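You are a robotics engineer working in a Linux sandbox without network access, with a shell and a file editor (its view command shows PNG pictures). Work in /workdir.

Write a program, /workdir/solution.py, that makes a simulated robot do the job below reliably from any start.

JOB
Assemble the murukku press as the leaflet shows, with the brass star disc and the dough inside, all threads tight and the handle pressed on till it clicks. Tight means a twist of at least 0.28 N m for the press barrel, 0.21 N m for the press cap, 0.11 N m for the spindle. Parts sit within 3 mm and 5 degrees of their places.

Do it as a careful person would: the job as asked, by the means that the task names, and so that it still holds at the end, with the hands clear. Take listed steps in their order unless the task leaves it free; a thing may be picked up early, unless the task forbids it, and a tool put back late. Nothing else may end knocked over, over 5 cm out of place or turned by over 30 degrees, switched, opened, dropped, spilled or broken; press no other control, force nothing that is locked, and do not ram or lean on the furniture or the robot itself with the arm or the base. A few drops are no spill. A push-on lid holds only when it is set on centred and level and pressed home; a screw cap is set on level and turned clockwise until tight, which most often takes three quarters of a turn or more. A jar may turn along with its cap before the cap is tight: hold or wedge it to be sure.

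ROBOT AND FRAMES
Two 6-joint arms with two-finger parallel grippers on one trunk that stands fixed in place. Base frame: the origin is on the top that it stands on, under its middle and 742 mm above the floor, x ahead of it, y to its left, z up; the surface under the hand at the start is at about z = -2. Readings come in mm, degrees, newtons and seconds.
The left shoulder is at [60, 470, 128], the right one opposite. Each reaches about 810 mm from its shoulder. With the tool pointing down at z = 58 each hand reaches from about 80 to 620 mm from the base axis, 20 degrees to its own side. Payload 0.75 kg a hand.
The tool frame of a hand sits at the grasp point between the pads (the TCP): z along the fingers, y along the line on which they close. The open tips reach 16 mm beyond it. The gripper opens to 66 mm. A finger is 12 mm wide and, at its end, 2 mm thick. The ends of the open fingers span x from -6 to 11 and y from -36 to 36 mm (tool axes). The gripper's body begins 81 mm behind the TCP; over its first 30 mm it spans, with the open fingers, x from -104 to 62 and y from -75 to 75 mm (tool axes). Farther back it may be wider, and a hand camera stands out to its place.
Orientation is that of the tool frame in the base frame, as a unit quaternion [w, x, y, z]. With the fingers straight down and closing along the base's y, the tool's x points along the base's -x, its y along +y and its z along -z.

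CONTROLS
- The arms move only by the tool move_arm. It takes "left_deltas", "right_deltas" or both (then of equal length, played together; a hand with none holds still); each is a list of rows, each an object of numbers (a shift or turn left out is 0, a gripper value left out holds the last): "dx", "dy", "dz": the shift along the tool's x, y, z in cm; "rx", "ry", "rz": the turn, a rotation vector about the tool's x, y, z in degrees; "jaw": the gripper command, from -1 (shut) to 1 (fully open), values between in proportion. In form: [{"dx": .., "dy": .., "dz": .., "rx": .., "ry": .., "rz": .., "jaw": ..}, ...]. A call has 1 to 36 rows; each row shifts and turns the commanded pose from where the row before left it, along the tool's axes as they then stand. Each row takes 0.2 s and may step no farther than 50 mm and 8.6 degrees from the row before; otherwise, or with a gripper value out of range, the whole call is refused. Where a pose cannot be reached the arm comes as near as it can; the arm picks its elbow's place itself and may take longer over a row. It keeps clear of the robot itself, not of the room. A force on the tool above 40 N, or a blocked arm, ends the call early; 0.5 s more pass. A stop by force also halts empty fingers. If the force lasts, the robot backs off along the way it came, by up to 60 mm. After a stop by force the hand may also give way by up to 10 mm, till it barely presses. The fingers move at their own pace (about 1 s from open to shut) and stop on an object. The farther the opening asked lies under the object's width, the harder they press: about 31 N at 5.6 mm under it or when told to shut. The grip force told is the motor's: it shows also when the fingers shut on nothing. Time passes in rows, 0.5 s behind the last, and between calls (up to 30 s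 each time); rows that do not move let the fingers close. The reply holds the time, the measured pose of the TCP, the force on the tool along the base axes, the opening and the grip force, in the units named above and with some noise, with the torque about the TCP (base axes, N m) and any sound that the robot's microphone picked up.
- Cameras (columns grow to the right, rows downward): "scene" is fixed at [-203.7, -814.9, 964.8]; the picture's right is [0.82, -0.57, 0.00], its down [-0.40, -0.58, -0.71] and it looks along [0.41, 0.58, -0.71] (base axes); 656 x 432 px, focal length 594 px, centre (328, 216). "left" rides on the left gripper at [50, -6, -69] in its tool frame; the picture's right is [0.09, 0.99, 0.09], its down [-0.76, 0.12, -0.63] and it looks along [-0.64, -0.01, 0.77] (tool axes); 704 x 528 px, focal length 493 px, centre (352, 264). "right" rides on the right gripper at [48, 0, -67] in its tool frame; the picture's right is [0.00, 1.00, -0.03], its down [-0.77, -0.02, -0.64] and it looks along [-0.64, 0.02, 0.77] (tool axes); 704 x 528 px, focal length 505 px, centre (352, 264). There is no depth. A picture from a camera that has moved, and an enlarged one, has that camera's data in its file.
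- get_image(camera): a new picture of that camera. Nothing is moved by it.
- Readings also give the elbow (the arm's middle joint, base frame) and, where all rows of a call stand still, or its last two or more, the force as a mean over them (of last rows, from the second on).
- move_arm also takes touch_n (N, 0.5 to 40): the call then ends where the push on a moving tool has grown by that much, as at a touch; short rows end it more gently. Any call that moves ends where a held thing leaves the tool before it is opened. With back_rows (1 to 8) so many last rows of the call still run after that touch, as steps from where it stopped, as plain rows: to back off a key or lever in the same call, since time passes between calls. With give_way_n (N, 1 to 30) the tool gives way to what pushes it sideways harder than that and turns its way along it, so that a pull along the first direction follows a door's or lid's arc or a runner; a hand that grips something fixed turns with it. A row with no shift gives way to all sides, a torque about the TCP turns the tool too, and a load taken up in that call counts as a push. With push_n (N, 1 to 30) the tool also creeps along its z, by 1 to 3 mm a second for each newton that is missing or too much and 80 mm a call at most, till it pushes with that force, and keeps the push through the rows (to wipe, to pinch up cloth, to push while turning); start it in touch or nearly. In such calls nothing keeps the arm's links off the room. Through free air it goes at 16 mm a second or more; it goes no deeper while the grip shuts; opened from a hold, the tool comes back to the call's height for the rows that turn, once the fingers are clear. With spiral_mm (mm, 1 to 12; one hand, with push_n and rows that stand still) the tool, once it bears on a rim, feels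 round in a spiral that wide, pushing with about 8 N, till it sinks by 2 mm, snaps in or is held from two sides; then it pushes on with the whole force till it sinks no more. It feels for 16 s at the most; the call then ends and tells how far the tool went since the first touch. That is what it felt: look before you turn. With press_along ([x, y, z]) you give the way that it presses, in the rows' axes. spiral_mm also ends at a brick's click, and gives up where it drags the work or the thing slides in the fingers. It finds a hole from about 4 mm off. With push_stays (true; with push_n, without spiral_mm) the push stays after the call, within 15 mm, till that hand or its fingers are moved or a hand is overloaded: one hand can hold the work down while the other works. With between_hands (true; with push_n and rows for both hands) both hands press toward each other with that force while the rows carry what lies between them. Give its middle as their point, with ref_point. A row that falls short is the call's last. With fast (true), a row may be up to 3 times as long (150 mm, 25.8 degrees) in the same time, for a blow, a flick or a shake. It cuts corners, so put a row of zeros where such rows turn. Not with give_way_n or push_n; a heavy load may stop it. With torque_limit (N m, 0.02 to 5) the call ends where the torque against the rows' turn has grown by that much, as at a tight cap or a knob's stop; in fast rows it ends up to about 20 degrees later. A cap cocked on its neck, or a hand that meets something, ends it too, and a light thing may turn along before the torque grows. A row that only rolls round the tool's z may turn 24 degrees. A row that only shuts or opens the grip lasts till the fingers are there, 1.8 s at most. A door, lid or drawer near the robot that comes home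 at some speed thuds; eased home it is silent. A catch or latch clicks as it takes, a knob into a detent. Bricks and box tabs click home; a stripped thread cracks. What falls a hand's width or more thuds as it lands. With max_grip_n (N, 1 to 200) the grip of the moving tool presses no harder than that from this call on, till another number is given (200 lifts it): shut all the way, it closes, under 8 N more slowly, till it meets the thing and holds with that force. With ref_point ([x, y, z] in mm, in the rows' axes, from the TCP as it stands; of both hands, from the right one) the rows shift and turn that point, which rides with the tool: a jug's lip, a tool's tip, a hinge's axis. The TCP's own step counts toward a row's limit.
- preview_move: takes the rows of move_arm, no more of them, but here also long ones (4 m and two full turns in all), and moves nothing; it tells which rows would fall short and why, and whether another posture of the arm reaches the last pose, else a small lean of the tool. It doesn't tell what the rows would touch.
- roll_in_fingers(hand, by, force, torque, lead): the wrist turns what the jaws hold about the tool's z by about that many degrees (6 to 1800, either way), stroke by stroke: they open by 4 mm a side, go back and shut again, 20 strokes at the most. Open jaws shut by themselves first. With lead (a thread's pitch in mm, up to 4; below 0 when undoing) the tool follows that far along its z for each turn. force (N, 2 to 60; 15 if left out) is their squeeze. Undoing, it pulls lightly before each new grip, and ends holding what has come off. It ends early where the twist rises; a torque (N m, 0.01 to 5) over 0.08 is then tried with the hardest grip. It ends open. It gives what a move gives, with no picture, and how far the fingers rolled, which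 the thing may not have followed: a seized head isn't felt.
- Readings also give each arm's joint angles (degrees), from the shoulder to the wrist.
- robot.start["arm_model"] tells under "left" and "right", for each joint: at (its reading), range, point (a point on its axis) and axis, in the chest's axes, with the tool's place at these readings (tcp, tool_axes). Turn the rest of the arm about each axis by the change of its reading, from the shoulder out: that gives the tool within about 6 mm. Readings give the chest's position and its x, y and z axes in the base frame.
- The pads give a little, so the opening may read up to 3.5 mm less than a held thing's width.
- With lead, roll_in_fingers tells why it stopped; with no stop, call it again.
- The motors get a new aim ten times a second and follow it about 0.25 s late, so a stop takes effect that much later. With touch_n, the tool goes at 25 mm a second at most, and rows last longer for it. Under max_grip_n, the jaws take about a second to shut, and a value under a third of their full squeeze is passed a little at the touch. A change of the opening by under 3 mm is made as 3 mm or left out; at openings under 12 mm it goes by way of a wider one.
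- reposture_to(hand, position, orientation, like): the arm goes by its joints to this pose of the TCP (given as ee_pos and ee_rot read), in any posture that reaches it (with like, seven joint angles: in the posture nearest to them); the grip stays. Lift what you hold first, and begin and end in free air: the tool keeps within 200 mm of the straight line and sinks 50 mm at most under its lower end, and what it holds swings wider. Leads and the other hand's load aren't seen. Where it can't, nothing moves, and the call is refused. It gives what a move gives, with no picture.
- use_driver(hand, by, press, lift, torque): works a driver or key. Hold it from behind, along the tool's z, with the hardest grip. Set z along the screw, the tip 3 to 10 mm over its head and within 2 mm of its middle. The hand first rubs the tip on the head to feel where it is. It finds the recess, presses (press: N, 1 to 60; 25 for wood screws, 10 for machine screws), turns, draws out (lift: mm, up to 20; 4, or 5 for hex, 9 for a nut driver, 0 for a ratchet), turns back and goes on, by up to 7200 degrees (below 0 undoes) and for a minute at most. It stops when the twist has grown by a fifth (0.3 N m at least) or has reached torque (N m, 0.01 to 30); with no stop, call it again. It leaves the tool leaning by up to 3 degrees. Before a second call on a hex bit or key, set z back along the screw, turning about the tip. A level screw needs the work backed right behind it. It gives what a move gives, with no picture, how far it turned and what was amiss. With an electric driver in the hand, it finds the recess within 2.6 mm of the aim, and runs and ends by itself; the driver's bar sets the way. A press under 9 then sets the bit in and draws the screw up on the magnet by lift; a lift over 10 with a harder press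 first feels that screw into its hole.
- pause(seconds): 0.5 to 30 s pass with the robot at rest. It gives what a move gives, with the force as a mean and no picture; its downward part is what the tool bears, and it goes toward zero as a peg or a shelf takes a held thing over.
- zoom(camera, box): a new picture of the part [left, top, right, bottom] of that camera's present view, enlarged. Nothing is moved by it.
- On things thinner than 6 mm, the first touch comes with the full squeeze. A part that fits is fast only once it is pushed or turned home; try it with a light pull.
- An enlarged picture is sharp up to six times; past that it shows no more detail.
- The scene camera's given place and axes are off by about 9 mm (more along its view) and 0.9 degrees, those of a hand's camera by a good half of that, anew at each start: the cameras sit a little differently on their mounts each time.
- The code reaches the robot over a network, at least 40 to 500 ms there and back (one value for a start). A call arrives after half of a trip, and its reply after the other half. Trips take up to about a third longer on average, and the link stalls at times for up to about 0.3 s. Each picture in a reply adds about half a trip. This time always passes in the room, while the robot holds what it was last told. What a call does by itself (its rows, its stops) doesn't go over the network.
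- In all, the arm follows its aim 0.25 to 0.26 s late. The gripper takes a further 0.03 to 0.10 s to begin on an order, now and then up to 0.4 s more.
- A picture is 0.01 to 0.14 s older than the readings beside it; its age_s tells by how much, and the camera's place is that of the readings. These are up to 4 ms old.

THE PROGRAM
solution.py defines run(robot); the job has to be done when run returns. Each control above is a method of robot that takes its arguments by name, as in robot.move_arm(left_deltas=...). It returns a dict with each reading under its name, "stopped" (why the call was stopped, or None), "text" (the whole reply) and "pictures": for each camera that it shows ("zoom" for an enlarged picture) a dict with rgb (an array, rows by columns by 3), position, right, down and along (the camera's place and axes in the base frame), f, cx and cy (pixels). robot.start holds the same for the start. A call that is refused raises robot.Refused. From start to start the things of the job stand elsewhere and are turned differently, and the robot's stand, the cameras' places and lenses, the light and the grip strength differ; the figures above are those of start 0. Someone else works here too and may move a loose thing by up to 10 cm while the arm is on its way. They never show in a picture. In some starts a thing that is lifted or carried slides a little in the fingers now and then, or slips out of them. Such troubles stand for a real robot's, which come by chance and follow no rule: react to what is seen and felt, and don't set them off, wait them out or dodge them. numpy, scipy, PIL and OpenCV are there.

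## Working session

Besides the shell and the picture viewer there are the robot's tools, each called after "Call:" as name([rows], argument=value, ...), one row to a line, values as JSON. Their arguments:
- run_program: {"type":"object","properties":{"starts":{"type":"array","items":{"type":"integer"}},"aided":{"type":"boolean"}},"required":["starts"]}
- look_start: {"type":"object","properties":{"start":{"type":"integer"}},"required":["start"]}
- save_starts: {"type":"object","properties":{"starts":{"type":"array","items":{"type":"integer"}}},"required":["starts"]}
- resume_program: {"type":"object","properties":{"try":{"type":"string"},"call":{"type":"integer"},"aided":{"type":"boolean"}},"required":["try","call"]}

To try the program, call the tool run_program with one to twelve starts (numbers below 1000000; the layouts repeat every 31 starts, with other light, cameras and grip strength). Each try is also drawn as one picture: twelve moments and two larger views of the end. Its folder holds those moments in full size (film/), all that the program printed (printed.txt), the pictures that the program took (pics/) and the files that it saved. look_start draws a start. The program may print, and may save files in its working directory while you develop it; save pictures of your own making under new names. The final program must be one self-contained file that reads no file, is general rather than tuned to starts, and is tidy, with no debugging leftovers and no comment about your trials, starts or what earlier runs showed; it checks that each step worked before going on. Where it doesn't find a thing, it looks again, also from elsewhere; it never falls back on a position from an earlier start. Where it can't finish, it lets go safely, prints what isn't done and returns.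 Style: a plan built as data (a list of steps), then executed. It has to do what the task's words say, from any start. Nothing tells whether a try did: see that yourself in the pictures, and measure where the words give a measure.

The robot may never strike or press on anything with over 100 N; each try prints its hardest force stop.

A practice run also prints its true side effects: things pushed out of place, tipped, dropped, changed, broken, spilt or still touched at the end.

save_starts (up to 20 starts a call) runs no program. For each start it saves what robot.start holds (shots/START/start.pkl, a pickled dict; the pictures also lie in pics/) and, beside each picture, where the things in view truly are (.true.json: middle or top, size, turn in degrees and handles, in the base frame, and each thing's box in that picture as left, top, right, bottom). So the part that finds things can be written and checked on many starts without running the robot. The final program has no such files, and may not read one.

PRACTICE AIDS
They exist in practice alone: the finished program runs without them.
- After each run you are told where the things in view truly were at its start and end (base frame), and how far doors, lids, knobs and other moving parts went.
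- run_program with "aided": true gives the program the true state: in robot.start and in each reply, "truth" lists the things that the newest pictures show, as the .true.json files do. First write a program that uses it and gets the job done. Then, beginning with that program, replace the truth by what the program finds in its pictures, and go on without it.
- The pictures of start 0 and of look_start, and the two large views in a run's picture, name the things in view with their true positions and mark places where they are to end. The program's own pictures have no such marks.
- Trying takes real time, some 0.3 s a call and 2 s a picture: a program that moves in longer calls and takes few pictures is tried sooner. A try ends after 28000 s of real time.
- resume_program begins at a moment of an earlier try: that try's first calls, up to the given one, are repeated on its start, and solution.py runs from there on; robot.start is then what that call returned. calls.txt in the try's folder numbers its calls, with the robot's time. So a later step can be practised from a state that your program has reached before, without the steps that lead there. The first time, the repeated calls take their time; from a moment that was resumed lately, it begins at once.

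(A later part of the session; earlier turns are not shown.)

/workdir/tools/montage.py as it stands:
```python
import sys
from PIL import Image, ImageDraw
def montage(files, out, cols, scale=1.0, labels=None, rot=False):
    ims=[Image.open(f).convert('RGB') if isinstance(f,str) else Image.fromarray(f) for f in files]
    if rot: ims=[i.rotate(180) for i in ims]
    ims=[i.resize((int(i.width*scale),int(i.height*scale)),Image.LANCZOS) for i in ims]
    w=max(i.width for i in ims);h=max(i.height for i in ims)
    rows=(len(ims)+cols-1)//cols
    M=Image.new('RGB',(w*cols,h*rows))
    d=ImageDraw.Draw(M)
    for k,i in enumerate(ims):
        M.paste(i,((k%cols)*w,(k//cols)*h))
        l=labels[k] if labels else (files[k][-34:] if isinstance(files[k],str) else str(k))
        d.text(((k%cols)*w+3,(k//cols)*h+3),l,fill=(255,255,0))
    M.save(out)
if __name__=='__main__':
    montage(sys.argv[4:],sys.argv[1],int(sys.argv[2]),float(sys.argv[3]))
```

View /workdir/tmp/m.png

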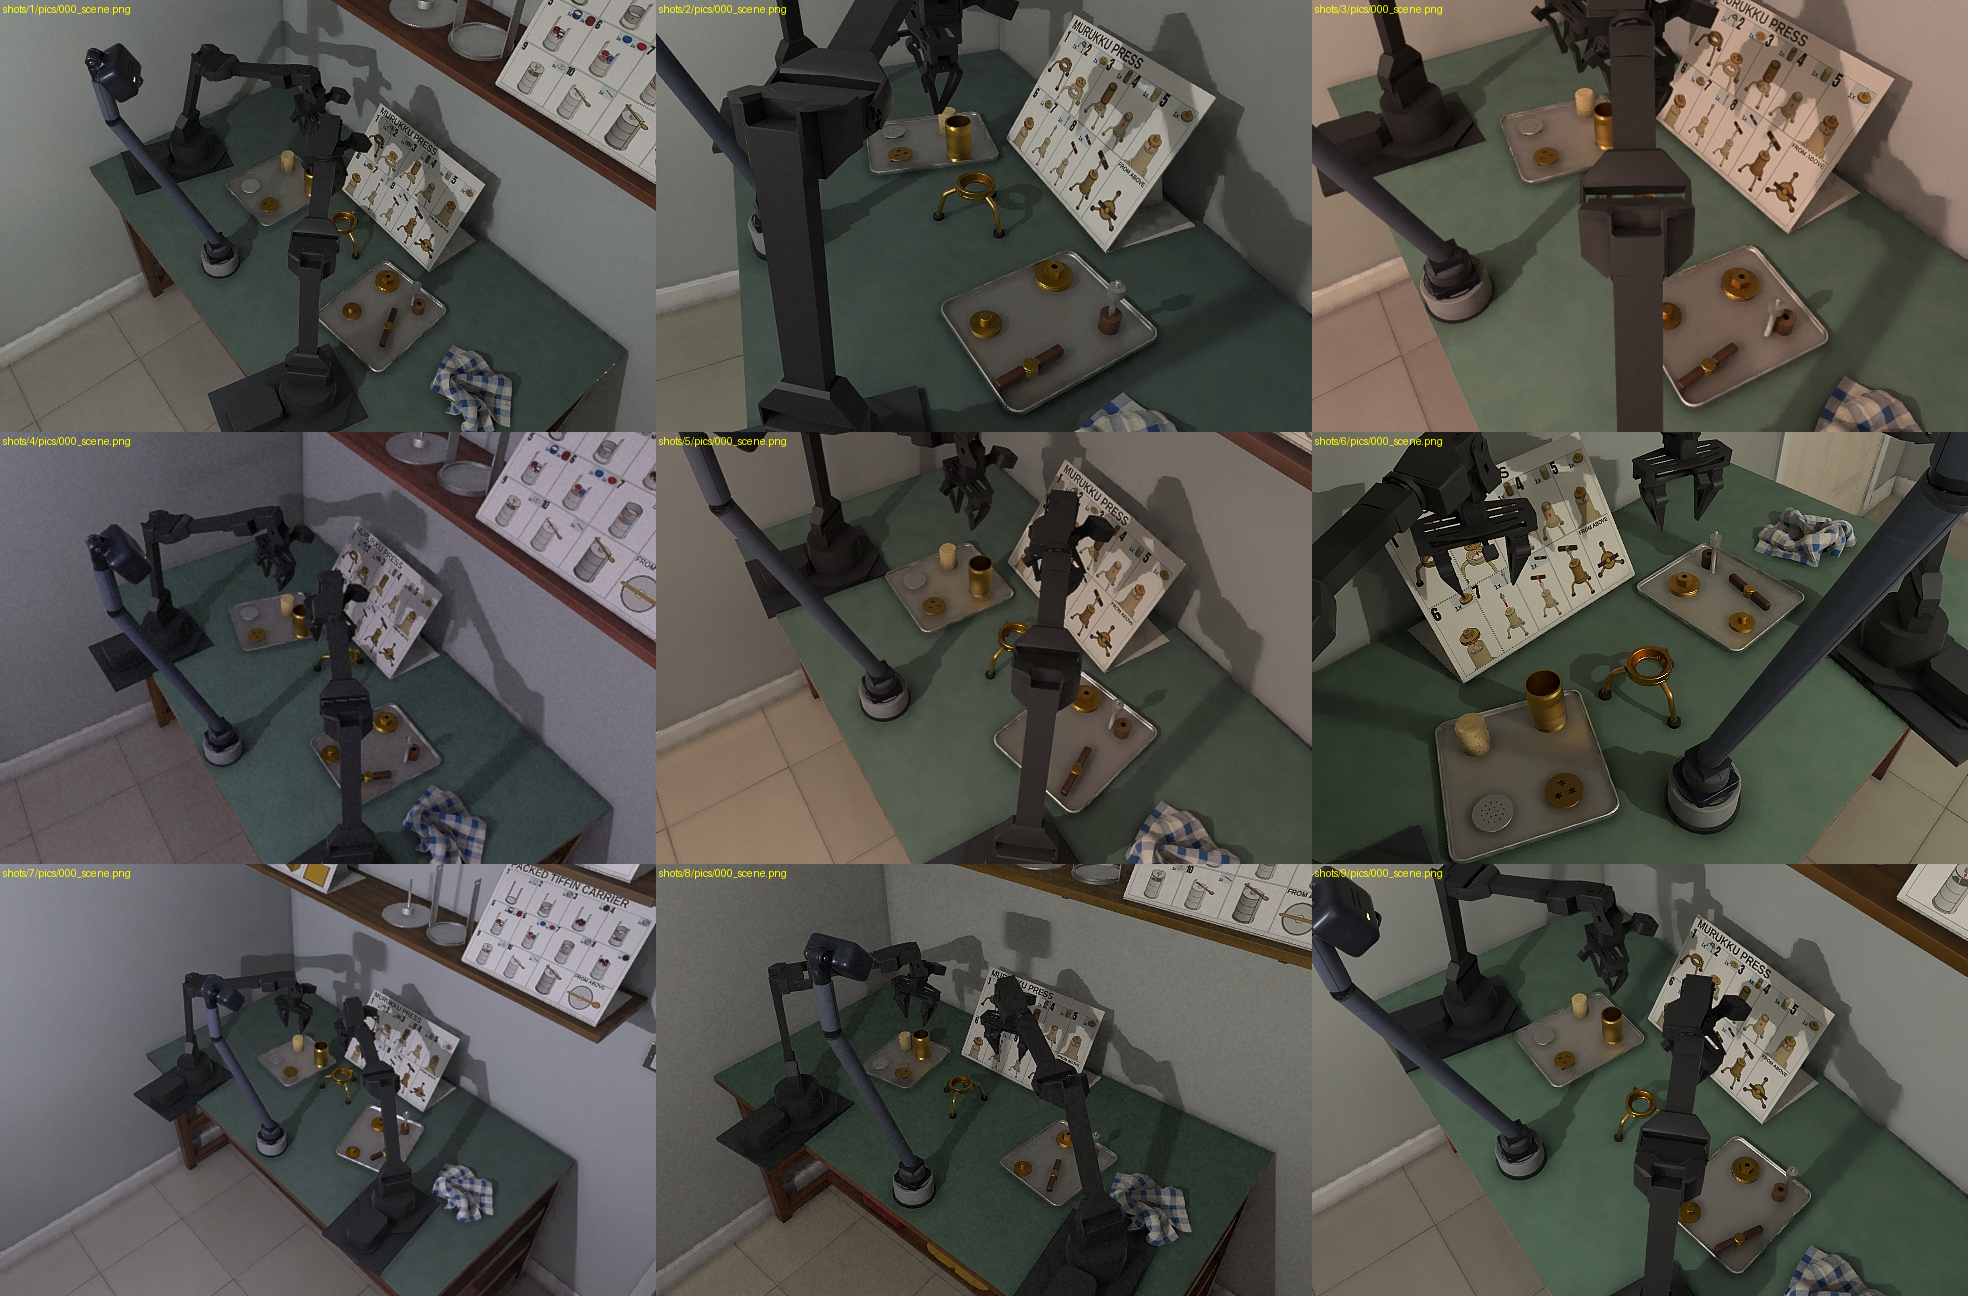

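```bash
cd /workdir; cat > solution.py <<'E'
import numpy as np, pickle
from scipy.spatial.transform import Rotation as Rot
def run(robot):
    print(robot.start.keys())
    print([a for a in dir(robot) if not a.startswith('_')])
    T={t['name']:t for t in robot.start['truth']} if isinstance(robot.start['truth'],list) else None
    print(robot.start['truth'])
    p=robot.start['pictures']['scene']
    def proj(X):
        d=np.array(X)-p['position']; z=d@p['along']
        return p['cx']+p['f']*(d@p['right'])/z,p['cy']+p['f']*(d@p['down'])/z,p['f']/z
    for n,t in T.items():
        if 'size' not in t or 'tray' in n: continue
        u,v,s=proj(t['centre'])
        r=max(max(t['size'])*s*0.6,30)
        try:
            o=robot.zoom(camera='scene',box=[max(0,int(u-r)),max(0,int(v-r)),int(u+r),min(431,int(v+r))])
            print(n,o['text'], {a:(b if a!='rgb' else b.shape) for a,b in o['pictures']['zoom'].items()})
        except robot.Refused as e: print(n,e)
E
```

```text
(no output)
```

Call:
run_program(starts=[2,6], aided=true)

```text
start 2: the program ran to its end; ended at 2 s after 10 calls; force stops 0; side effects: none; picture: runs/003_start2/film.png
truly, at the start (base frame, mm): press tripod middle [351.0, -43.0, 29.0], turned -161.0 degrees; star disc middle [242.0, 211.0, 5.0], turned 101.0 degrees; dough roll middle [367.0, 288.0, 24.0], turned 29.0 degrees; piston middle [285.0, -291.0, 7.0], turned 103.0 degrees; press barrel middle [366.0, 183.0, 37.0], turned -47.0 degrees; press cap middle [419.0, -227.0, 9.0], turned 124.0 degrees; spindle middle [458.0, -344.0, 44.0], turned -40.0 degrees; wooden handle middle [320.0, -383.0, 4.0], turned -164.0 degrees; disc tray middle [315.0, 259.0, -2.0], turned -93.0 degrees; noodle disc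 middle [243.0, 313.0, 5.0], turned -93.0 degrees; murukku press leaflet middle [604.0, 23.0, 124.0], turned -84.0 degrees; spindle tray middle [373.0, -309.0, 8.0], turned -76.0 degrees
truly, at the end (base frame, mm): press tripod middle [351.0, -43.0, 29.0], turned -161.0 degrees; star disc middle [242.0, 211.0, 5.0], turned 101.0 degrees; dough roll middle [367.0, 288.0, 24.0], turned 29.0 degrees; piston middle [285.0, -291.0, 7.0], turned 103.0 degrees; press barrel middle [366.0, 183.0, 37.0], turned -47.0 degrees; press cap middle [419.0, -227.0, 9.0], turned 124.0 degrees; spindle middle [458.0, -344.0, 44.0], turned -40.0 degrees; wooden handle middle [320.0, -383.0, 4.0], turned -164.0 degrees; disc tray middle [315.0, 259.0, -2.0], turned -93.0 degrees; noodle disc middle [243.0, 313.0, 5.0], turned -93.0 degrees; murukku press leaflet middle [604.0, 23.0, 124.0], turned -84.0 degrees; spindle tray middle [373.0, -309.0, 8.0], turned -76.0 degrees
has an f, cx and cy of its own {'position': array([ 141.5, -766.6,  602.2]), 'right': array([ 0.9619, -0.2733,  0.    ]), 'down': array([-0.1679, -0.5909, -0.7891]), 'along': array([ 0.2157,  0.759 , -0.6143]), 'f': 3761.3, 'cx': 551.2, 'cy': 856.8, 'age_s': 0.027, 'rgb': (432, 656, 3)}
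piston 7.20 times; it has an f, cx and cy of its own {'position': array([ 141.5, -766.6,  602.2]), 'right': array([ 0.9619, -0.2733,  0.    ]), 'down': array([-0.1679, -0.5909, -0.7891]), 'along': array([ 0.2157,  0.759 , -0.6143]), 'f': 3761.3, 'cx': 292.0, 'cy': -597.6, 'age_s': 0.024, 'rgb': (432, 656, 3)}
press barrel 7.20 times; it has an f, cx and cy of its own {'position': array([ 141.5, -766.6,  602.2]), 'right': array([ 0.9619, -0.2733,  0.    ]), 'down': array([-0.1679, -0.5909, -0.7891]), 'along': array([ 0.2157,  0.759 , -0.6143]), 'f': 3761.3, 'cx': 479.2, 'cy': 734.4, 'age_s': 0.045, 'rgb': (432, 656, 3)}
press cap 7.20 times; it has an f, cx and cy of its own {'position': array([ 141.5, -766.6,  602.2]), 'right': array([ 0.9619, -0.2733,  0.    ]), 'down': array([-0.1679, -0.5909, -0.7891]), 'along': array([ 0.2157,  0.759 , -0.6143]), 'f': 3761.3, 'cx': -204.8, 'cy': -244.8, 'age_s': 0.013, 'rgb': (432, 656, 3)}
spindle 5.20 times; it has an f, cx and cy of its own {'position': array([ 141.5, -766.6,  602.2]), 'right': array([ 0.9619, -0.2733,  0.    ]), 'down': array([-0.1679, -0.5909, -0.7891]), 'along': array([ 0.2157,  0.759 , -0.6143]), 'f': 2719.0, 'cx': -372.0, 'cy': -291.5, 'age_s': 0.031, 'rgb': (432, 656, 3)}
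wooden handle 4.36 times; it has an f, cx and cy of its own {'position': array([ 141.5, -766.6,  602.2]), 'right': array([ 0.9619, -0.2733,  0.    ]), 'down': array([-0.1679, -0.5909, -0.7891]), 'along': array([ 0.2157,  0.759 , -0.6143]), 'f': 2279.6, 'cx': 112.0, 'cy': -484.4, 'age_s': 0.032, 'rgb': (432, 656, 3)}
noodle disc 7.20 times; it has an f, cx and cy of its own {'position': array([ 141.5, -766.6,  602.2]), 'right': array([ 0.9619, -0.2733,  0.    ]), 'down': array([-0.1679, -0.5909, -0.7891]), 'along': array([ 0.2157,  0.759 , -0.6143]), 'f': 3761.3, 'cx': 947.2, 'cy': 792.0, 'age_s': 0.033, 'rgb': (432, 656, 3)}
murukku press leaflet 1.66 times; it has an f, cx and cy of its own {'position': array([ 141.5, -766.6,  602.2]), 'right': array([ 0.9619, -0.2733,  0.    ]), 'down': array([-0.1679, -0.5909, -0.7891]), 'along': array([ 0.2157,  0.759 , -0.6143]), 'f': 868.0, 'cx': 128.6, 'cy': 358.9, 'age_s': 0.034, 'rgb': (432, 656, 3)}

start 6: the program ran to its end; ended at 3 s after 10 calls; force stops 0; side effects: none; picture: runs/003_start6/film.png
truly, at the start (base frame, mm): press tripod middle [190.0, -39.0, 30.0], turned 92.0 degrees; star disc middle [108.0, 168.0, 5.0], turned -129.0 degrees; dough roll middle [254.0, 248.0, 25.0], turned -33.0 degrees; piston middle [259.0, -277.0, 7.0], turned -14.0 degrees; press barrel middle [246.0, 129.0, 38.0], turned 174.0 degrees; press cap middle [409.0, -247.0, 8.0], turned 70.0 degrees; spindle middle [418.0, -325.0, 45.0], turned 145.0 degrees; wooden handle middle [320.0, -343.0, 4.0], turned -179.0 degrees; disc tray middle [181.0, 202.0, -3.0], turned -102.0 degrees; spindle tray middle [353.0, -296.0, 8.0], turned -77.0 degrees; murukku press leaflet middle [537.0, 44.0, 123.0],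 turned -76.0 degrees; noodle disc middle [128.0, 268.0, 5.0], turned -102.0 degrees
truly, at the end (base frame, mm): press tripod middle [190.0, -39.0, 30.0], turned 92.0 degrees; star disc middle [108.0, 168.0, 5.0], turned -129.0 degrees; dough roll middle [254.0, 248.0, 25.0], turned -33.0 degrees; piston middle [259.0, -277.0, 7.0], turned -14.0 degrees; press barrel middle [246.0, 129.0, 38.0], turned 174.0 degrees; press cap middle [409.0, -247.0, 8.0], turned 70.0 degrees; spindle middle [418.0, -325.0, 45.0], turned 145.0 degrees; wooden handle middle [320.0, -343.0, 4.0], turned -179.0 degrees; disc tray middle [181.0, 202.0, -3.0], turned -102.0 degrees; spindle tray middle [353.0, -296.0, 8.0], turned -77.0 degrees; murukku press leaflet middle [537.0, 44.0, 123.0], turned -76.0 degrees; noodle disc middle [128.0, 268.0, 5.0], turned -102.0 degrees
 has an f, cx and cy of its own {'position': array([-306.9,  295.8,  725.9]), 'right': array([-0.5213, -0.8534,  0.    ]), 'down': array([-0.6125,  0.3742, -0.6963]), 'along': array([ 0.5942, -0.363 , -0.7178]), 'f': 4051.3, 'cx': 1523.2, 'cy': -381.6, 'age_s': 0.122, 'rgb': (432, 656, 3)}
piston 7.20 times; it has an f, cx and cy of its own {'position': array([-306.9,  295.8,  725.9]), 'right': array([-0.5213, -0.8534,  0.    ]), 'down': array([-0.6125,  0.3742, -0.6963]), 'along': array([ 0.5942, -0.363 , -0.7178]), 'f': 4051.3, 'cx': -406.4, 'cy': 453.6, 'age_s': 0.125, 'rgb': (432, 656, 3)}
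press barrel 6.55 times; it has an f, cx and cy of its own {'position': array([-306.9,  295.8,  725.9]), 'right': array([-0.5213, -0.8534,  0.    ]), 'down': array([-0.6125,  0.3742, -0.6963]), 'along': array([ 0.5942, -0.363 , -0.7178]), 'f': 3683.0, 'cx': 940.0, 'cy': -104.7, 'age_s': 0.071, 'rgb': (432, 656, 3)}
press cap 7.20 times; it has an f, cx and cy of its own {'position': array([-306.9,  295.8,  725.9]), 'right': array([-0.5213, -0.8534,  0.    ]), 'down': array([-0.6125,  0.3742, -0.6963]), 'along': array([ 0.5942, -0.363 , -0.7178]), 'f': 4051.3, 'cx': 11.2, 'cy': 727.2, 'age_s': 0.095, 'rgb': (432, 656, 3)}
spindle 7.20 times; it has an f, cx and cy of its own {'position': array([-306.9,  295.8,  725.9]), 'right': array([-0.5213, -0.8534,  0.    ]), 'down': array([-0.6125,  0.3742, -0.6963]), 'along': array([ 0.5942, -0.363 , -0.7178]), 'f': 4051.3, 'cx': -204.8, 'cy': 936.0, 'age_s': 0.118, 'rgb': (432, 656, 3)}
wooden handle 6.26 times; it has an f, cx and cy of its own {'position': array([-306.9,  295.8,  725.9]), 'right': array([-0.5213, -0.8534,  0.    ]), 'down': array([-0.6125,  0.3742, -0.6963]), 'along': array([ 0.5942, -0.363 , -0.7178]), 'f': 3522.9, 'cx': -354.4, 'cy': 594.8, 'age_s': 0.074, 'rgb': (432, 656, 3)}
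murukku press leaflet 1.73 times; it has an f, cx and cy of its own {'position': array([-306.9,  295.8,  725.9]), 'right': array([-0.5213, -0.8534,  0.    ]), 'down': array([-0.6125,  0.3742, -0.6963]), 'along': array([ 0.5942, -0.363 , -0.7178]), 'f': 976.2, 'cx': 543.1, 'cy': 374.7, 'age_s': 0.087, 'rgb': (432, 656, 3)}
noodle disc 7.20 times; it has an f, cx and cy of its own {'position': array([-306.9,  295.8,  725.9]), 'right': array([-0.5213, -0.8534,  0.    ]), 'down': array([-0.6125,  0.3742, -0.6963]), 'along': array([ 0.5942, -0.363 , -0.7178]), 'f': 4051.3, 'cx': 1379.2, 'cy': -943.2, 'age_s': 0.1, 'rgb': (432, 656, 3)}
```

```bash
cd /workdir; ls -R runs/003_start2; head -c 3000 runs/003_start2/printed.txt; cat runs/003_start2/calls.txt; python3 tools/montage.py tmp/m.png 3 1 runs/003_start2/pics/*zoom.png;python3 tools/montage.py tmp/m2.png 3 1 runs/003_start6/pics/*zoom.png
```

```text
runs/003_start2:
calls.txt
film
film.png
pics
printed.txt
solution.py

runs/003_start2/film:
00_0s.png
01_0s.png
02_0s.png
03_0s.png
04_0s.png
05_0s.png
06_2s.png
07_2s.png
08_2s.png
09_2s.png
10_2s.png
11_2s.png

runs/003_start2/pics:
000_left.json
000_left.png
000_right.json
000_right.png
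000_scene.json
000_scene.png
001_zoom.json
001_zoom.png
002_zoom.json
002_zoom.png
003_zoom.json
003_zoom.png
004_zoom.json
004_zoom.png
005_zoom.json
005_zoom.png
006_zoom.json
006_zoom.png
007_zoom.json
007_zoom.png
008_zoom.json
008_zoom.png
009_zoom.json
009_zoom.png
010_zoom.json
010_zoom.png
dict_keys(['stopped', 'text', 'time', 'left_ee_pos', 'left_ee_rot', 'left_contact_force', 'left_ft_torque', 'left_opening', 'left_grip_force', 'left_joint angles', 'left_elbow', 'right_ee_pos', 'right_ee_rot', 'right_contact_force', 'right_ft_torque', 'right_opening', 'right_grip_force', 'right_joint angles', 'right_elbow', 'chest position', 'chest axes', 'truth', 'pictures', 'arm_model'])
['Refused', 'start']
[{'name': 'press tripod', 'centre': [351.0, -43.0, 29.0], 'size': [145.0, 128.0, 76.0], 'yaw': -161.0, 'tilt': 0, 'foot_top_z': [-9.0, 67.0]}, {'name': 'star disc', 'centre': [242.0, 211.0, 5.0], 'size': [54.0, 54.0, 3.0], 'yaw': 101.0, 'tilt': 0, 'foot_top_z': [4.0, 7.0]}, {'name': 'dough roll', 'centre': [367.0, 288.0, 24.0], 'size': [42.0, 42.0, 57.0], 'yaw': 29.0, 'tilt': 0, 'foot_top_z': [-5.0, 53.0]}, {'name': 'piston', 'centre': [285.0, -291.0, 7.0], 'size': [48.0, 48.0, 24.0], 'yaw': 103.0, 'tilt': 0, 'foot_top_z': [-5.0, 19.0]}, {'name': 'press barrel', 'centre': [366.0, 183.0, 37.0], 'size': [55.0, 55.0, 84.0], 'yaw': -47.0, 'tilt': 0, 'foot_top_z': [-5.0, 79.0]}, {'name': 'press cap', 'centre': [419.0, -227.0, 9.0], 'size': [63.0, 63.0, 27.0], 'yaw': 124.0, 'tilt': 0, 'foot_top_z': [-5.0, 22.0]}, {'name': 'spindle', 'centre': [458.0, -344.0, 44.0], 'size': [24.0, 24.0, 97.0], 'yaw': -40.0, 'tilt': 0, 'foot_top_z': [-5.0, 92.0]}, {'name': 'wooden handle', 'centre': [320.0, -383.0, 4.0], 'size': [110.0, 22.0, 18.0], 'yaw': -164.0, 'tilt': 0, 'foot_top_z': [-5.0,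 13.0]}, {'name': 'disc tray', 'centre': [315.0, 259.0, -2.0], 'size': [220.0, 278.0, 12.0], 'yaw': -93.0, 'tilt': 0, 'foot_top_z': [-9.0, 4.0]}, {'name': 'noodle disc', 'centre': [243.0, 313.0, 5.0], 'size': [54.0, 54.0, 3.0], 'yaw': -93.0, 'tilt': 0, 'foot_top_z': [4.0, 7.0]}, {'name': 'murukku press leaflet', 'centre': [604.0, 23.0, 124.0], 'size': [420.0, 193.0, 265.0], 'yaw': -84.0, 'tilt': 0, 'foot_top_z': [-9.0, 257.0]}, {'name': 'spindle tray', 'centre': [373.0, -309.0, 8.0], 'size': [217.0, 256.0, 34.0], 'yaw': -76.0, 'tilt': 0, 'foot_top_z': [-9.0, 25.0]}]
press tripod 4.50 times; it has an f, cx and cy of its own {'position': array([ 141.5, -766.6,  602.2]), 'right': array([ 0.9619, -0.2733,  0.    ]), 'down': array([-0.1679, -0.5909, -0.7891]), 'along': array([ 0.2157,  0.759 , -0.6143]), 'f': 2350.8, 'cx': 319.0, 'cy': 243.0, 'age_s': 0.041, 'rgb': (432, 656, 3)}
star disc 7.20 times; it has an f, cx and cy of its own {'position': array([ 141.5, -766.6,  602.2]), 'right': array([ 0.9619, -0.2733,  0.    ]), 'down': array([-0.1679, -0.5909, -0.7891]), 'along': array([ 0.2157,  0.759 , -0.6143]), 'f': 3761.3, 'cx': 896.8, 'cy': 626.4, 'age_s': 0.039, 'rgb': (432, 656, 3)}
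dough roll 7.20 times; it has an f, cx and cy of its own {'position': array([ 141.5, -766.6,  602.2]), 'right': array([ 0.9619, -0.2733,  0.    ]), 'down': array([-0.1679, -0.5909, -0.7891]), 'along': array([ 0.2157,  0.759 , -0.6143]), 'f': 3761.3, 'cx': 551.2, 'cy': 856.8, 'age_s': 0.027, 'rgb'1 0.1 s zoom
2 0.3 s zoom
3 0.6 s zoom
4 0.8 s zoom
5 1.0 s zoom
6 1.2 s zoom
7 1.5 s zoom
8 1.7 s zoom
9 1.9 s zoom
10 2.1 s zoom
```

View /workdir/tmp/m.png

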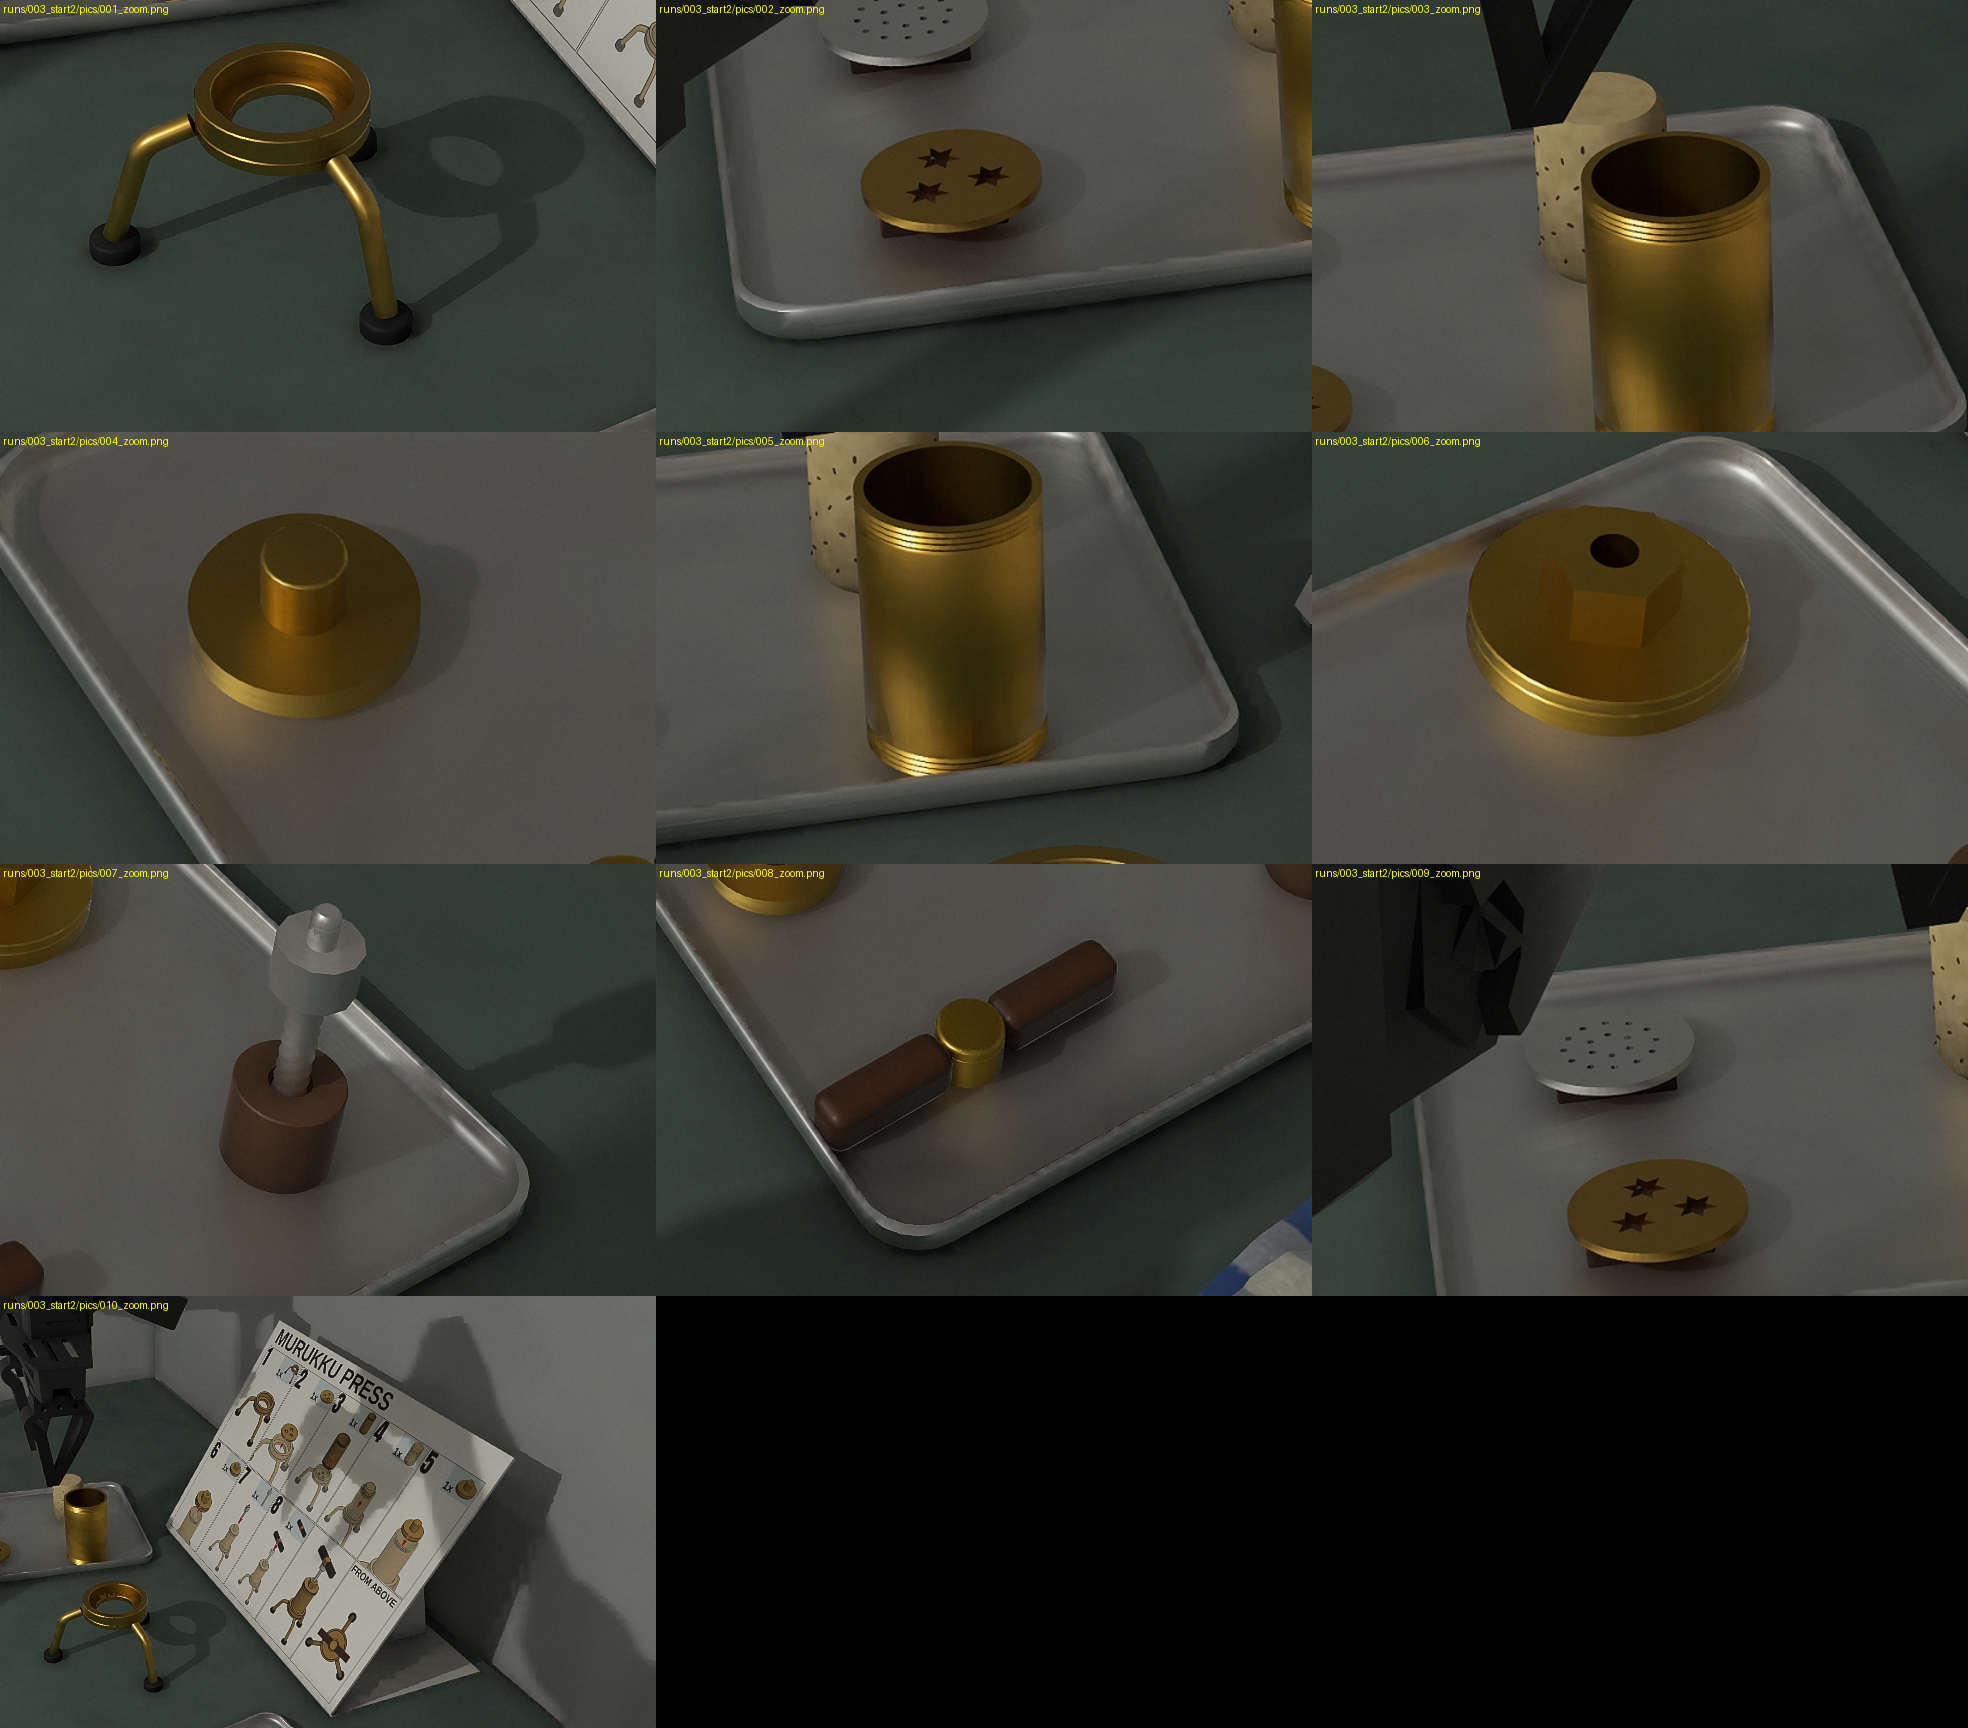

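View /workdir/tmp/m2.png

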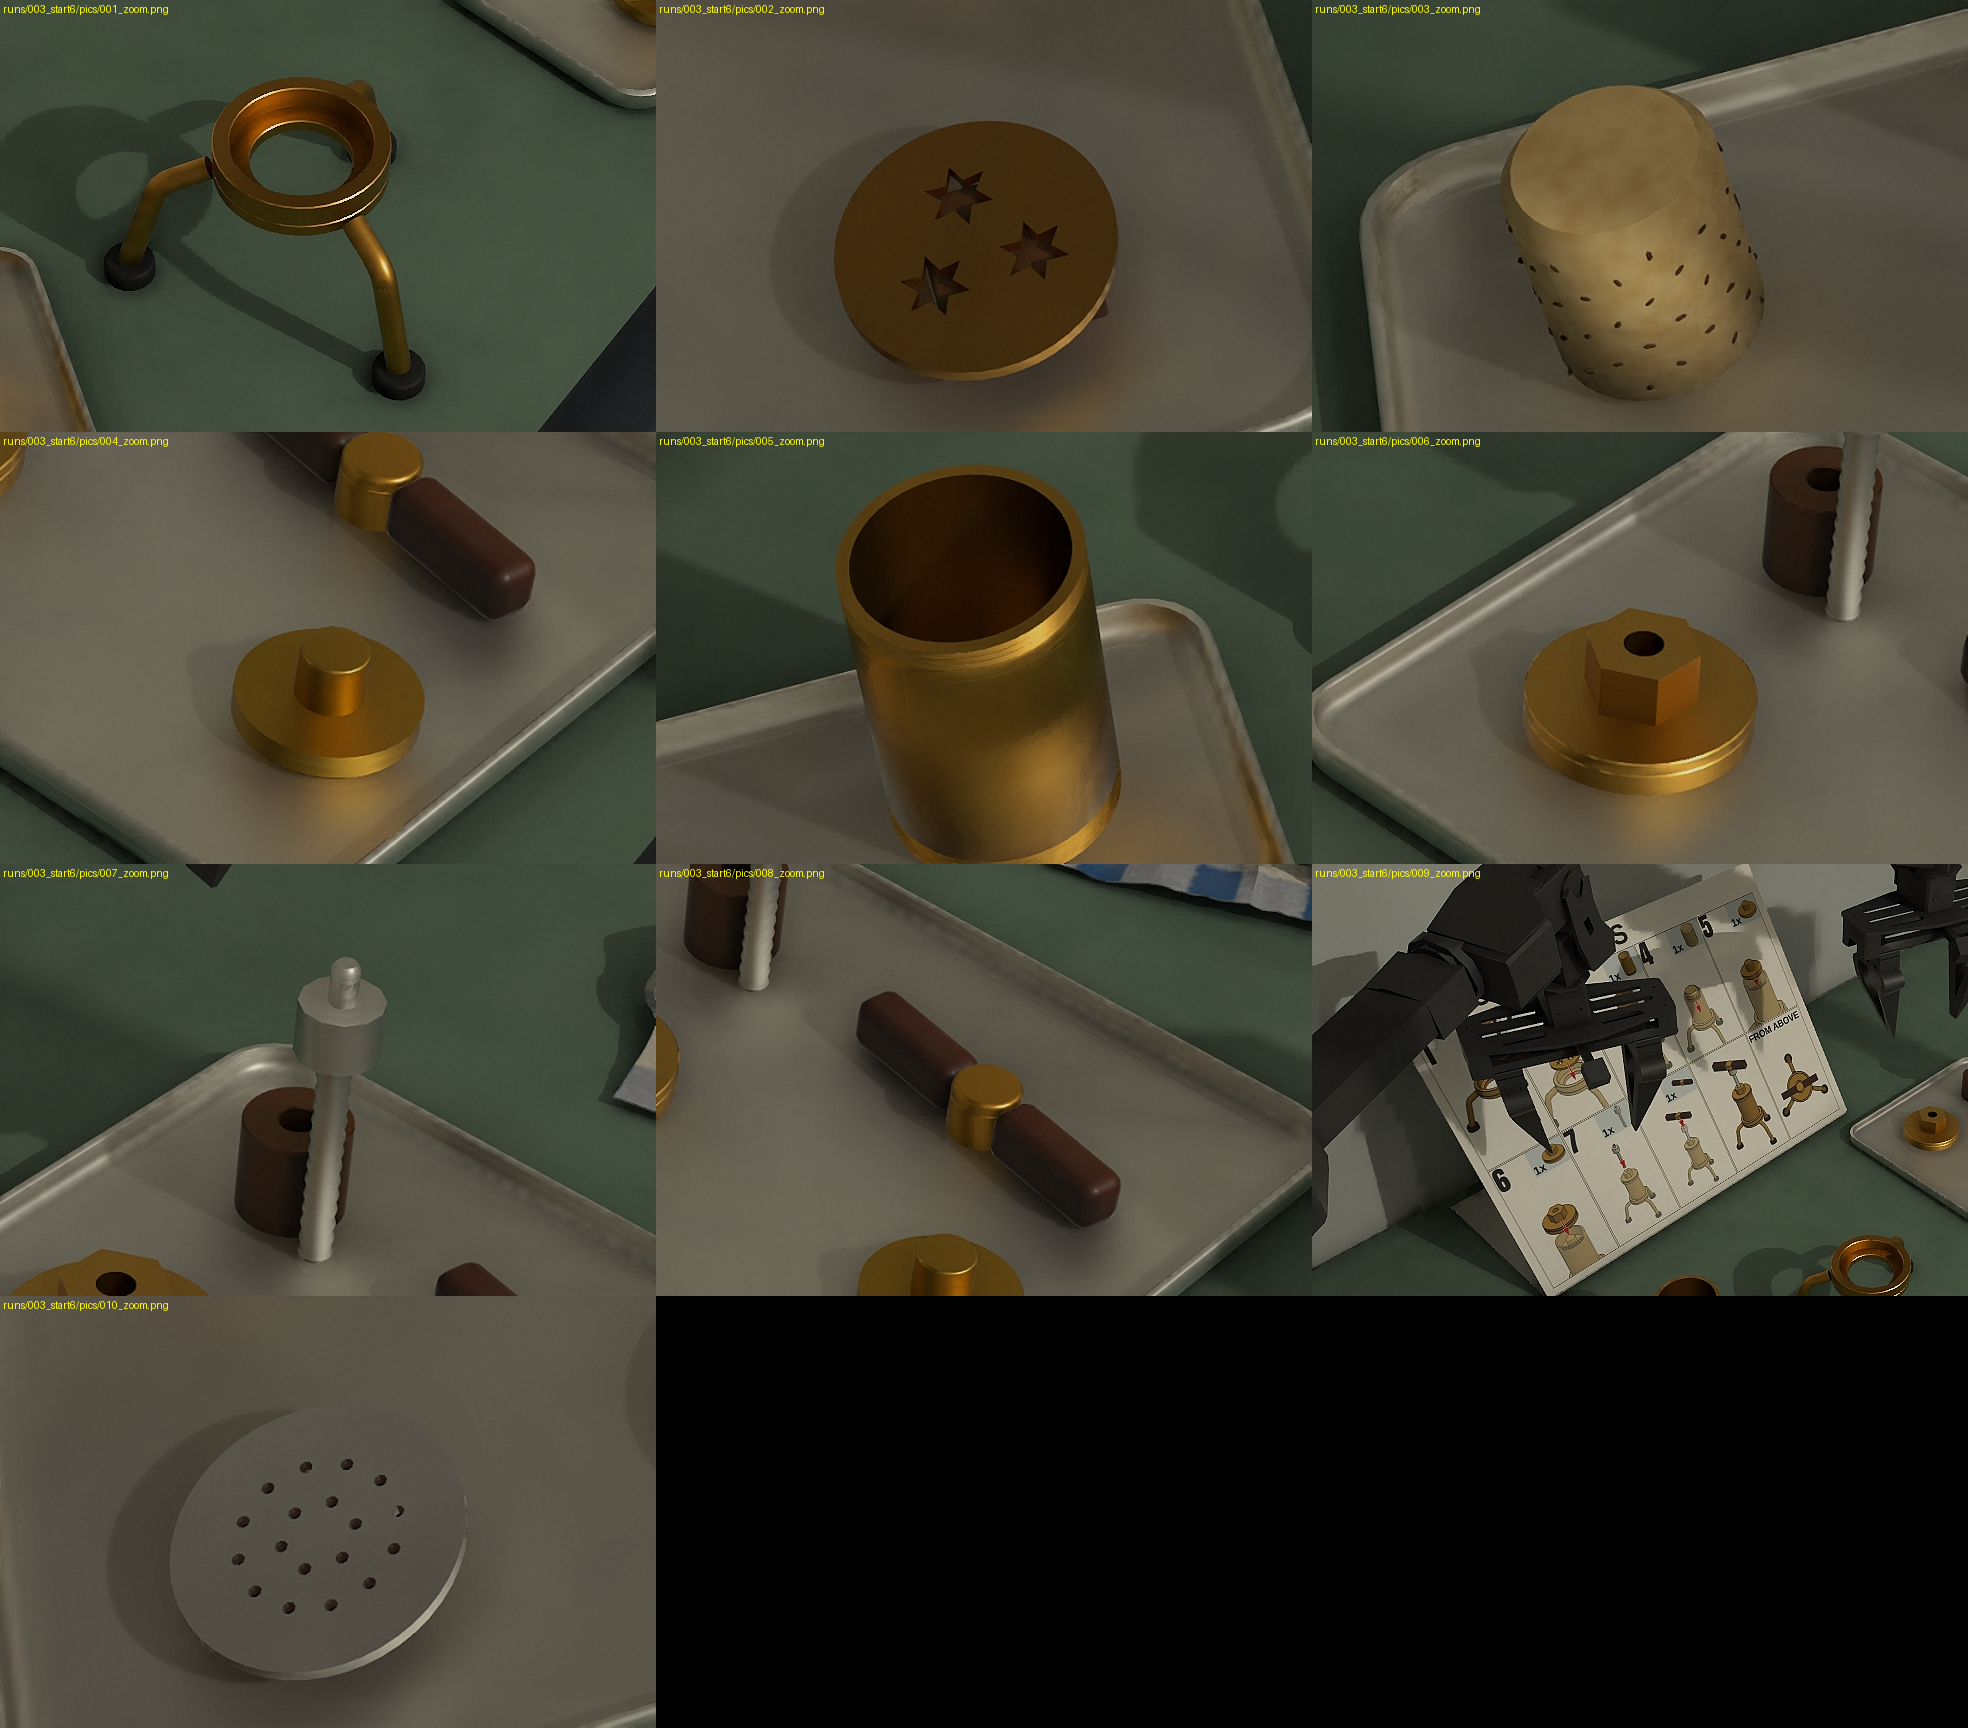

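View /workdir/runs/003_start2/film.png

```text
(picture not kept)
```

```bash
cd /workdir; cat > solution.py <<'E'
import numpy as np, pickle, time
from scipy.spatial.transform import Rotation as Rot
def R_of(q): return Rot.from_quat([q[1],q[2],q[3],q[0]]).as_matrix()
DOWN=np.diag([-1.,1,-1])
def Rz(d): return Rot.from_euler('z',d,degrees=True).as_matrix()
def Ry(d): return Rot.from_euler('y',d,degrees=True).as_matrix()
def Rx(d): return Rot.from_euler('x',d,degrees=True).as_matrix()
def rows_to(p0,R0,p1,R1,step=30,ang=7,jaw=None):
    rv=Rot.from_matrix(R0.T@R1).as_rotvec(degrees=True)
    n=max(1,int(np.ceil(np.linalg.norm(p1-p0)/step)),int(np.ceil(np.linalg.norm(rv)/ang)))
    rows=[];R=R0
    for i in range(n):
        d=R.T@(p1-p0)/n/10; r=rv/n
        rows.append(dict(dx=d[0],dy=d[1],dz=d[2],rx=r[0],ry=r[1],rz=r[2]))
        R=R@Rot.from_rotvec(r,degrees=True).as_matrix()
    return rows
def run(robot):
    log=[robot.start]
    s=robot.start
    cmd={h:(np.array(s[h+'_ee_pos']),R_of(s[h+'_ee_rot'])) for h in('left','right')}
    def go(h,p,R):
        t=time.time()
        p=np.array(p,float)
        o=robot.move_arm(**{h+'_deltas':rows_to(*cmd[h],p,R)})
        cmd[h]=(p,R)
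        e=Rot.from_matrix(R_of(o[h+'_ee_rot'])@R.T).as_rotvec(degrees=True)
        print(h,p,'err',np.round(o[h+'_ee_pos']-p,1),e.round(2),'F',o[h+'_contact_force'],o[h+'_ft_torque'],o['stopped'],list(o['pictures']),o['time'],round(time.time()-t,1))
        log.append(o)
        o=robot.get_image(camera=h)
        print('   ',[k for k in o if k!='truth'],o['text'][:200], o['truth'][:1])
        log.append(o)
        return o
    T={t['name']:t for t in s['truth']}
    c=np.array(T['press tripod']['centre'])
    go('right',[300,-250,250],DOWN)
    print(log[-2]['text'])
    go('right',[300,-250,250],DOWN)
    go('right',[300,-250,250],DOWN)
    go('right',[302,-250,250],DOWN)
    go('right',[304,-250,250],DOWN)
    go('right',[306,-250,250],DOWN)
    go('right',[300,-250,250],DOWN)
    go('right',[200,-300,200],DOWN)
    go('right',[300,-300,250],DOWN@Ry(30))
    go('right',[350,-400,200],Rz(90)@DOWN)
    go('right',[350,-200,200],Rz(-90)@DOWN)
    go('left',[200,200,200],DOWN)
    go('left',[300,250,250],DOWN@Ry(30))
    pickle.dump(log,open('log.pkl','wb'))
E
```

```text
(no output)
```

Call:
run_program(starts=[2], aided=true)

```text
start 2: the program ran to its end; ended at 25 s after 26 calls; force stops 0; side effects: none; picture: runs/004_start2/film.png
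truly, at the start (base frame, mm): press tripod middle [351.0, -43.0, 29.0], turned -161.0 degrees; star disc middle [242.0, 211.0, 5.0], turned 101.0 degrees; dough roll middle [367.0, 288.0, 24.0], turned 29.0 degrees; piston middle [285.0, -291.0, 7.0], turned 103.0 degrees; press barrel middle [366.0, 183.0, 37.0], turned -47.0 degrees; press cap middle [419.0, -227.0, 9.0], turned 124.0 degrees; spindle middle [458.0, -344.0, 44.0], turned -40.0 degrees; wooden handle middle [320.0, -383.0, 4.0], turned -164.0 degrees; disc tray middle [315.0, 259.0, -2.0], turned -93.0 degrees; noodle disc middle [243.0, 313.0, 5.0], turned -93.0 degrees; murukku press leaflet middle [604.0, 23.0, 124.0], turned -84.0 degrees; spindle tray middle [373.0, -309.0, 8.0], turned -76.0 degrees
truly, at the end (base frame, mm): press tripod middle [351.0, -43.0, 29.0], turned -161.0 degrees; star disc middle [242.0, 211.0, 5.0], turned 101.0 degrees; dough roll middle [367.0, 288.0, 24.0], turned 29.0 degrees; piston middle [285.0, -291.0, 7.0], turned 103.0 degrees; press barrel middle [366.0, 183.0, 37.0], turned -47.0 degrees; press cap middle [419.0, -227.0, 9.0], turned 124.0 degrees; spindle middle [458.0, -344.0, 44.0], turned -40.0 degrees; wooden handle middle [320.0, -383.0, 4.0], turned -164.0 degrees; spindle tray middle [373.0, -309.0, 8.0], turned -76.0 degrees; disc tray middle [315.0, 259.0, -2.0], turned -93.0 degrees; noodle disc middle [243.0, 313.0, 5.0], turned -93.0 degrees; murukku press leaflet middle [604.0, 23.0, 124.0], turned -84.0 degrees; napkin middle [359.0, -570.0, 14.0], its own corners [[359.0, -552.0, -8.0], [357.0, -671.0, 0.0], [395.0, -684.0, -8.0], [426.0, -448.0, -8.0]], 30% lying open
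6 -1.2 -0.7] [-0.11  0.23 -0.11] F [-6.2, -3.8, -6.5] [-0.16, 0.07, -0.05] None [] 7.0 0.6
    ['stopped', 'text', 'taken', 'pictures'] taken [{'name': 'press tripod', 'centre': [351.0, -43.0, 29.0], 'size': [145.0, 128.0, 76.0], 'yaw': -161.0, 'tilt': 0, 'foot_top_z': [-9.0, 67.0]}]
right [ 300. -250.  250.] err [ 2.9  0.3 -0.8] [ 0.    0.23 -0.11] F [8.8, 5.9, 5.8] [-0.19, 0.05, 0.01] None [] 8.0 0.5
    ['stopped', 'text', 'taken', 'pictures'] taken [{'name': 'press tripod', 'centre': [351.0, -43.0, 29.0], 'size': [145.0, 128.0, 76.0], 'yaw': -161.0, 'tilt': 0, 'foot_top_z': [-9.0, 67.0]}]
right [ 200. -300.  200.] err [-1.  -1.5  0.1] [ 0.    0.11 -0.11] F [6.8, 6.5, 5.0] [-0.24, 0.24, 0.02] None [] 9.9 1.1
    ['stopped', 'text', 'taken', 'pictures'] taken [{'name': 'press tripod', 'centre': [351.0, -43.0, 29.0], 'size': [145.0, 128.0, 76.0], 'yaw': -161.0, 'tilt': 0, 'foot_top_z': [-9.0, 67.0]}]
right [ 300. -300.  250.] err [-3.5 -0.6  2.7] [ 0.47 -0.68 -0.01] F [-10.6, -5.2, -7.2] [0.02, -0.27, -0.08] None [] 11.8 1.0
    ['stopped', 'text', 'taken', 'pictures'] taken [{'name': 'press tripod', 'centre': [351.0, -43.0, 29.0], 'size': [145.0, 128.0, 76.0], 'yaw': -161.0, 'tilt': 0, 'foot_top_z': [-9.0, 67.0]}]
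right [ 350. -400.  200.] err [ 1.7  1.1 -3.2] [ 0.16  0.97 -0.16] F [12.6, 2.8, 4.6] [-0.18, 0.26, 0.01] None [] 15.5 2.1
    ['stopped', 'text', 'taken', 'pictures'] taken [{'name': 'press tripod', 'centre': [351.0, -43.0, 29.0], 'size': [145.0, 128.0, 76.0], 'yaw': -161.0, 'tilt': 0, 'foot_top_z': [-9.0, 67.0]}]
right [ 350. -200.  200.] err [-0.5 -2.4  1.8] [ 0.4  -0.08  0.4 ] F [-9.3, -10.2, -5.3] [0.26, -0.23, 0.05] None [] 21.6 3.5
    ['stopped', 'text', 'taken', 'pictures'] taken [{'name': 'press tripod', 'centre': [351.0, -43.0, 29.0], 'size': [145.0, 128.0, 76.0], 'yaw': -161.0, 'tilt': 0, 'foot_top_z': [-9.0, 67.0]}]
left [200. 200. 200.] err [ 2.2 -0.5 -1. ] [0.8  0.34 0.  ] F [8.3, -12.8, 6.1] [0.29, 0.08, -0.05] None [] 23.3 1.0
    ['stopped', 'text', 'taken', 'pictures'] taken [{'name': 'press tripod', 'centre': [351.0, -43.0, 29.0], 'size': [145.0, 128.0, 76.0], 'yaw': -161.0, 'tilt': 0, 'foot_top_z': [-9.0, 67.0]}]
left [300. 250. 250.] err [ 0.1 -0.2  0.5] [-0.13 -0.57  0.39] F [-13.8, 8.5, -8.4] [-0.06, -0.23, 0.14] None [] 25.2 1.1
    ['stopped', 'text', 'taken', 'pictures'] taken [{'name': 'press tripod', 'centre': [351.0, -43.0, 29.0], 'size': [145.0, 128.0, 76.0], 'yaw': -161.0, 'tilt': 0, 'foot_top_z': [-9.0, 67.0]}]
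```

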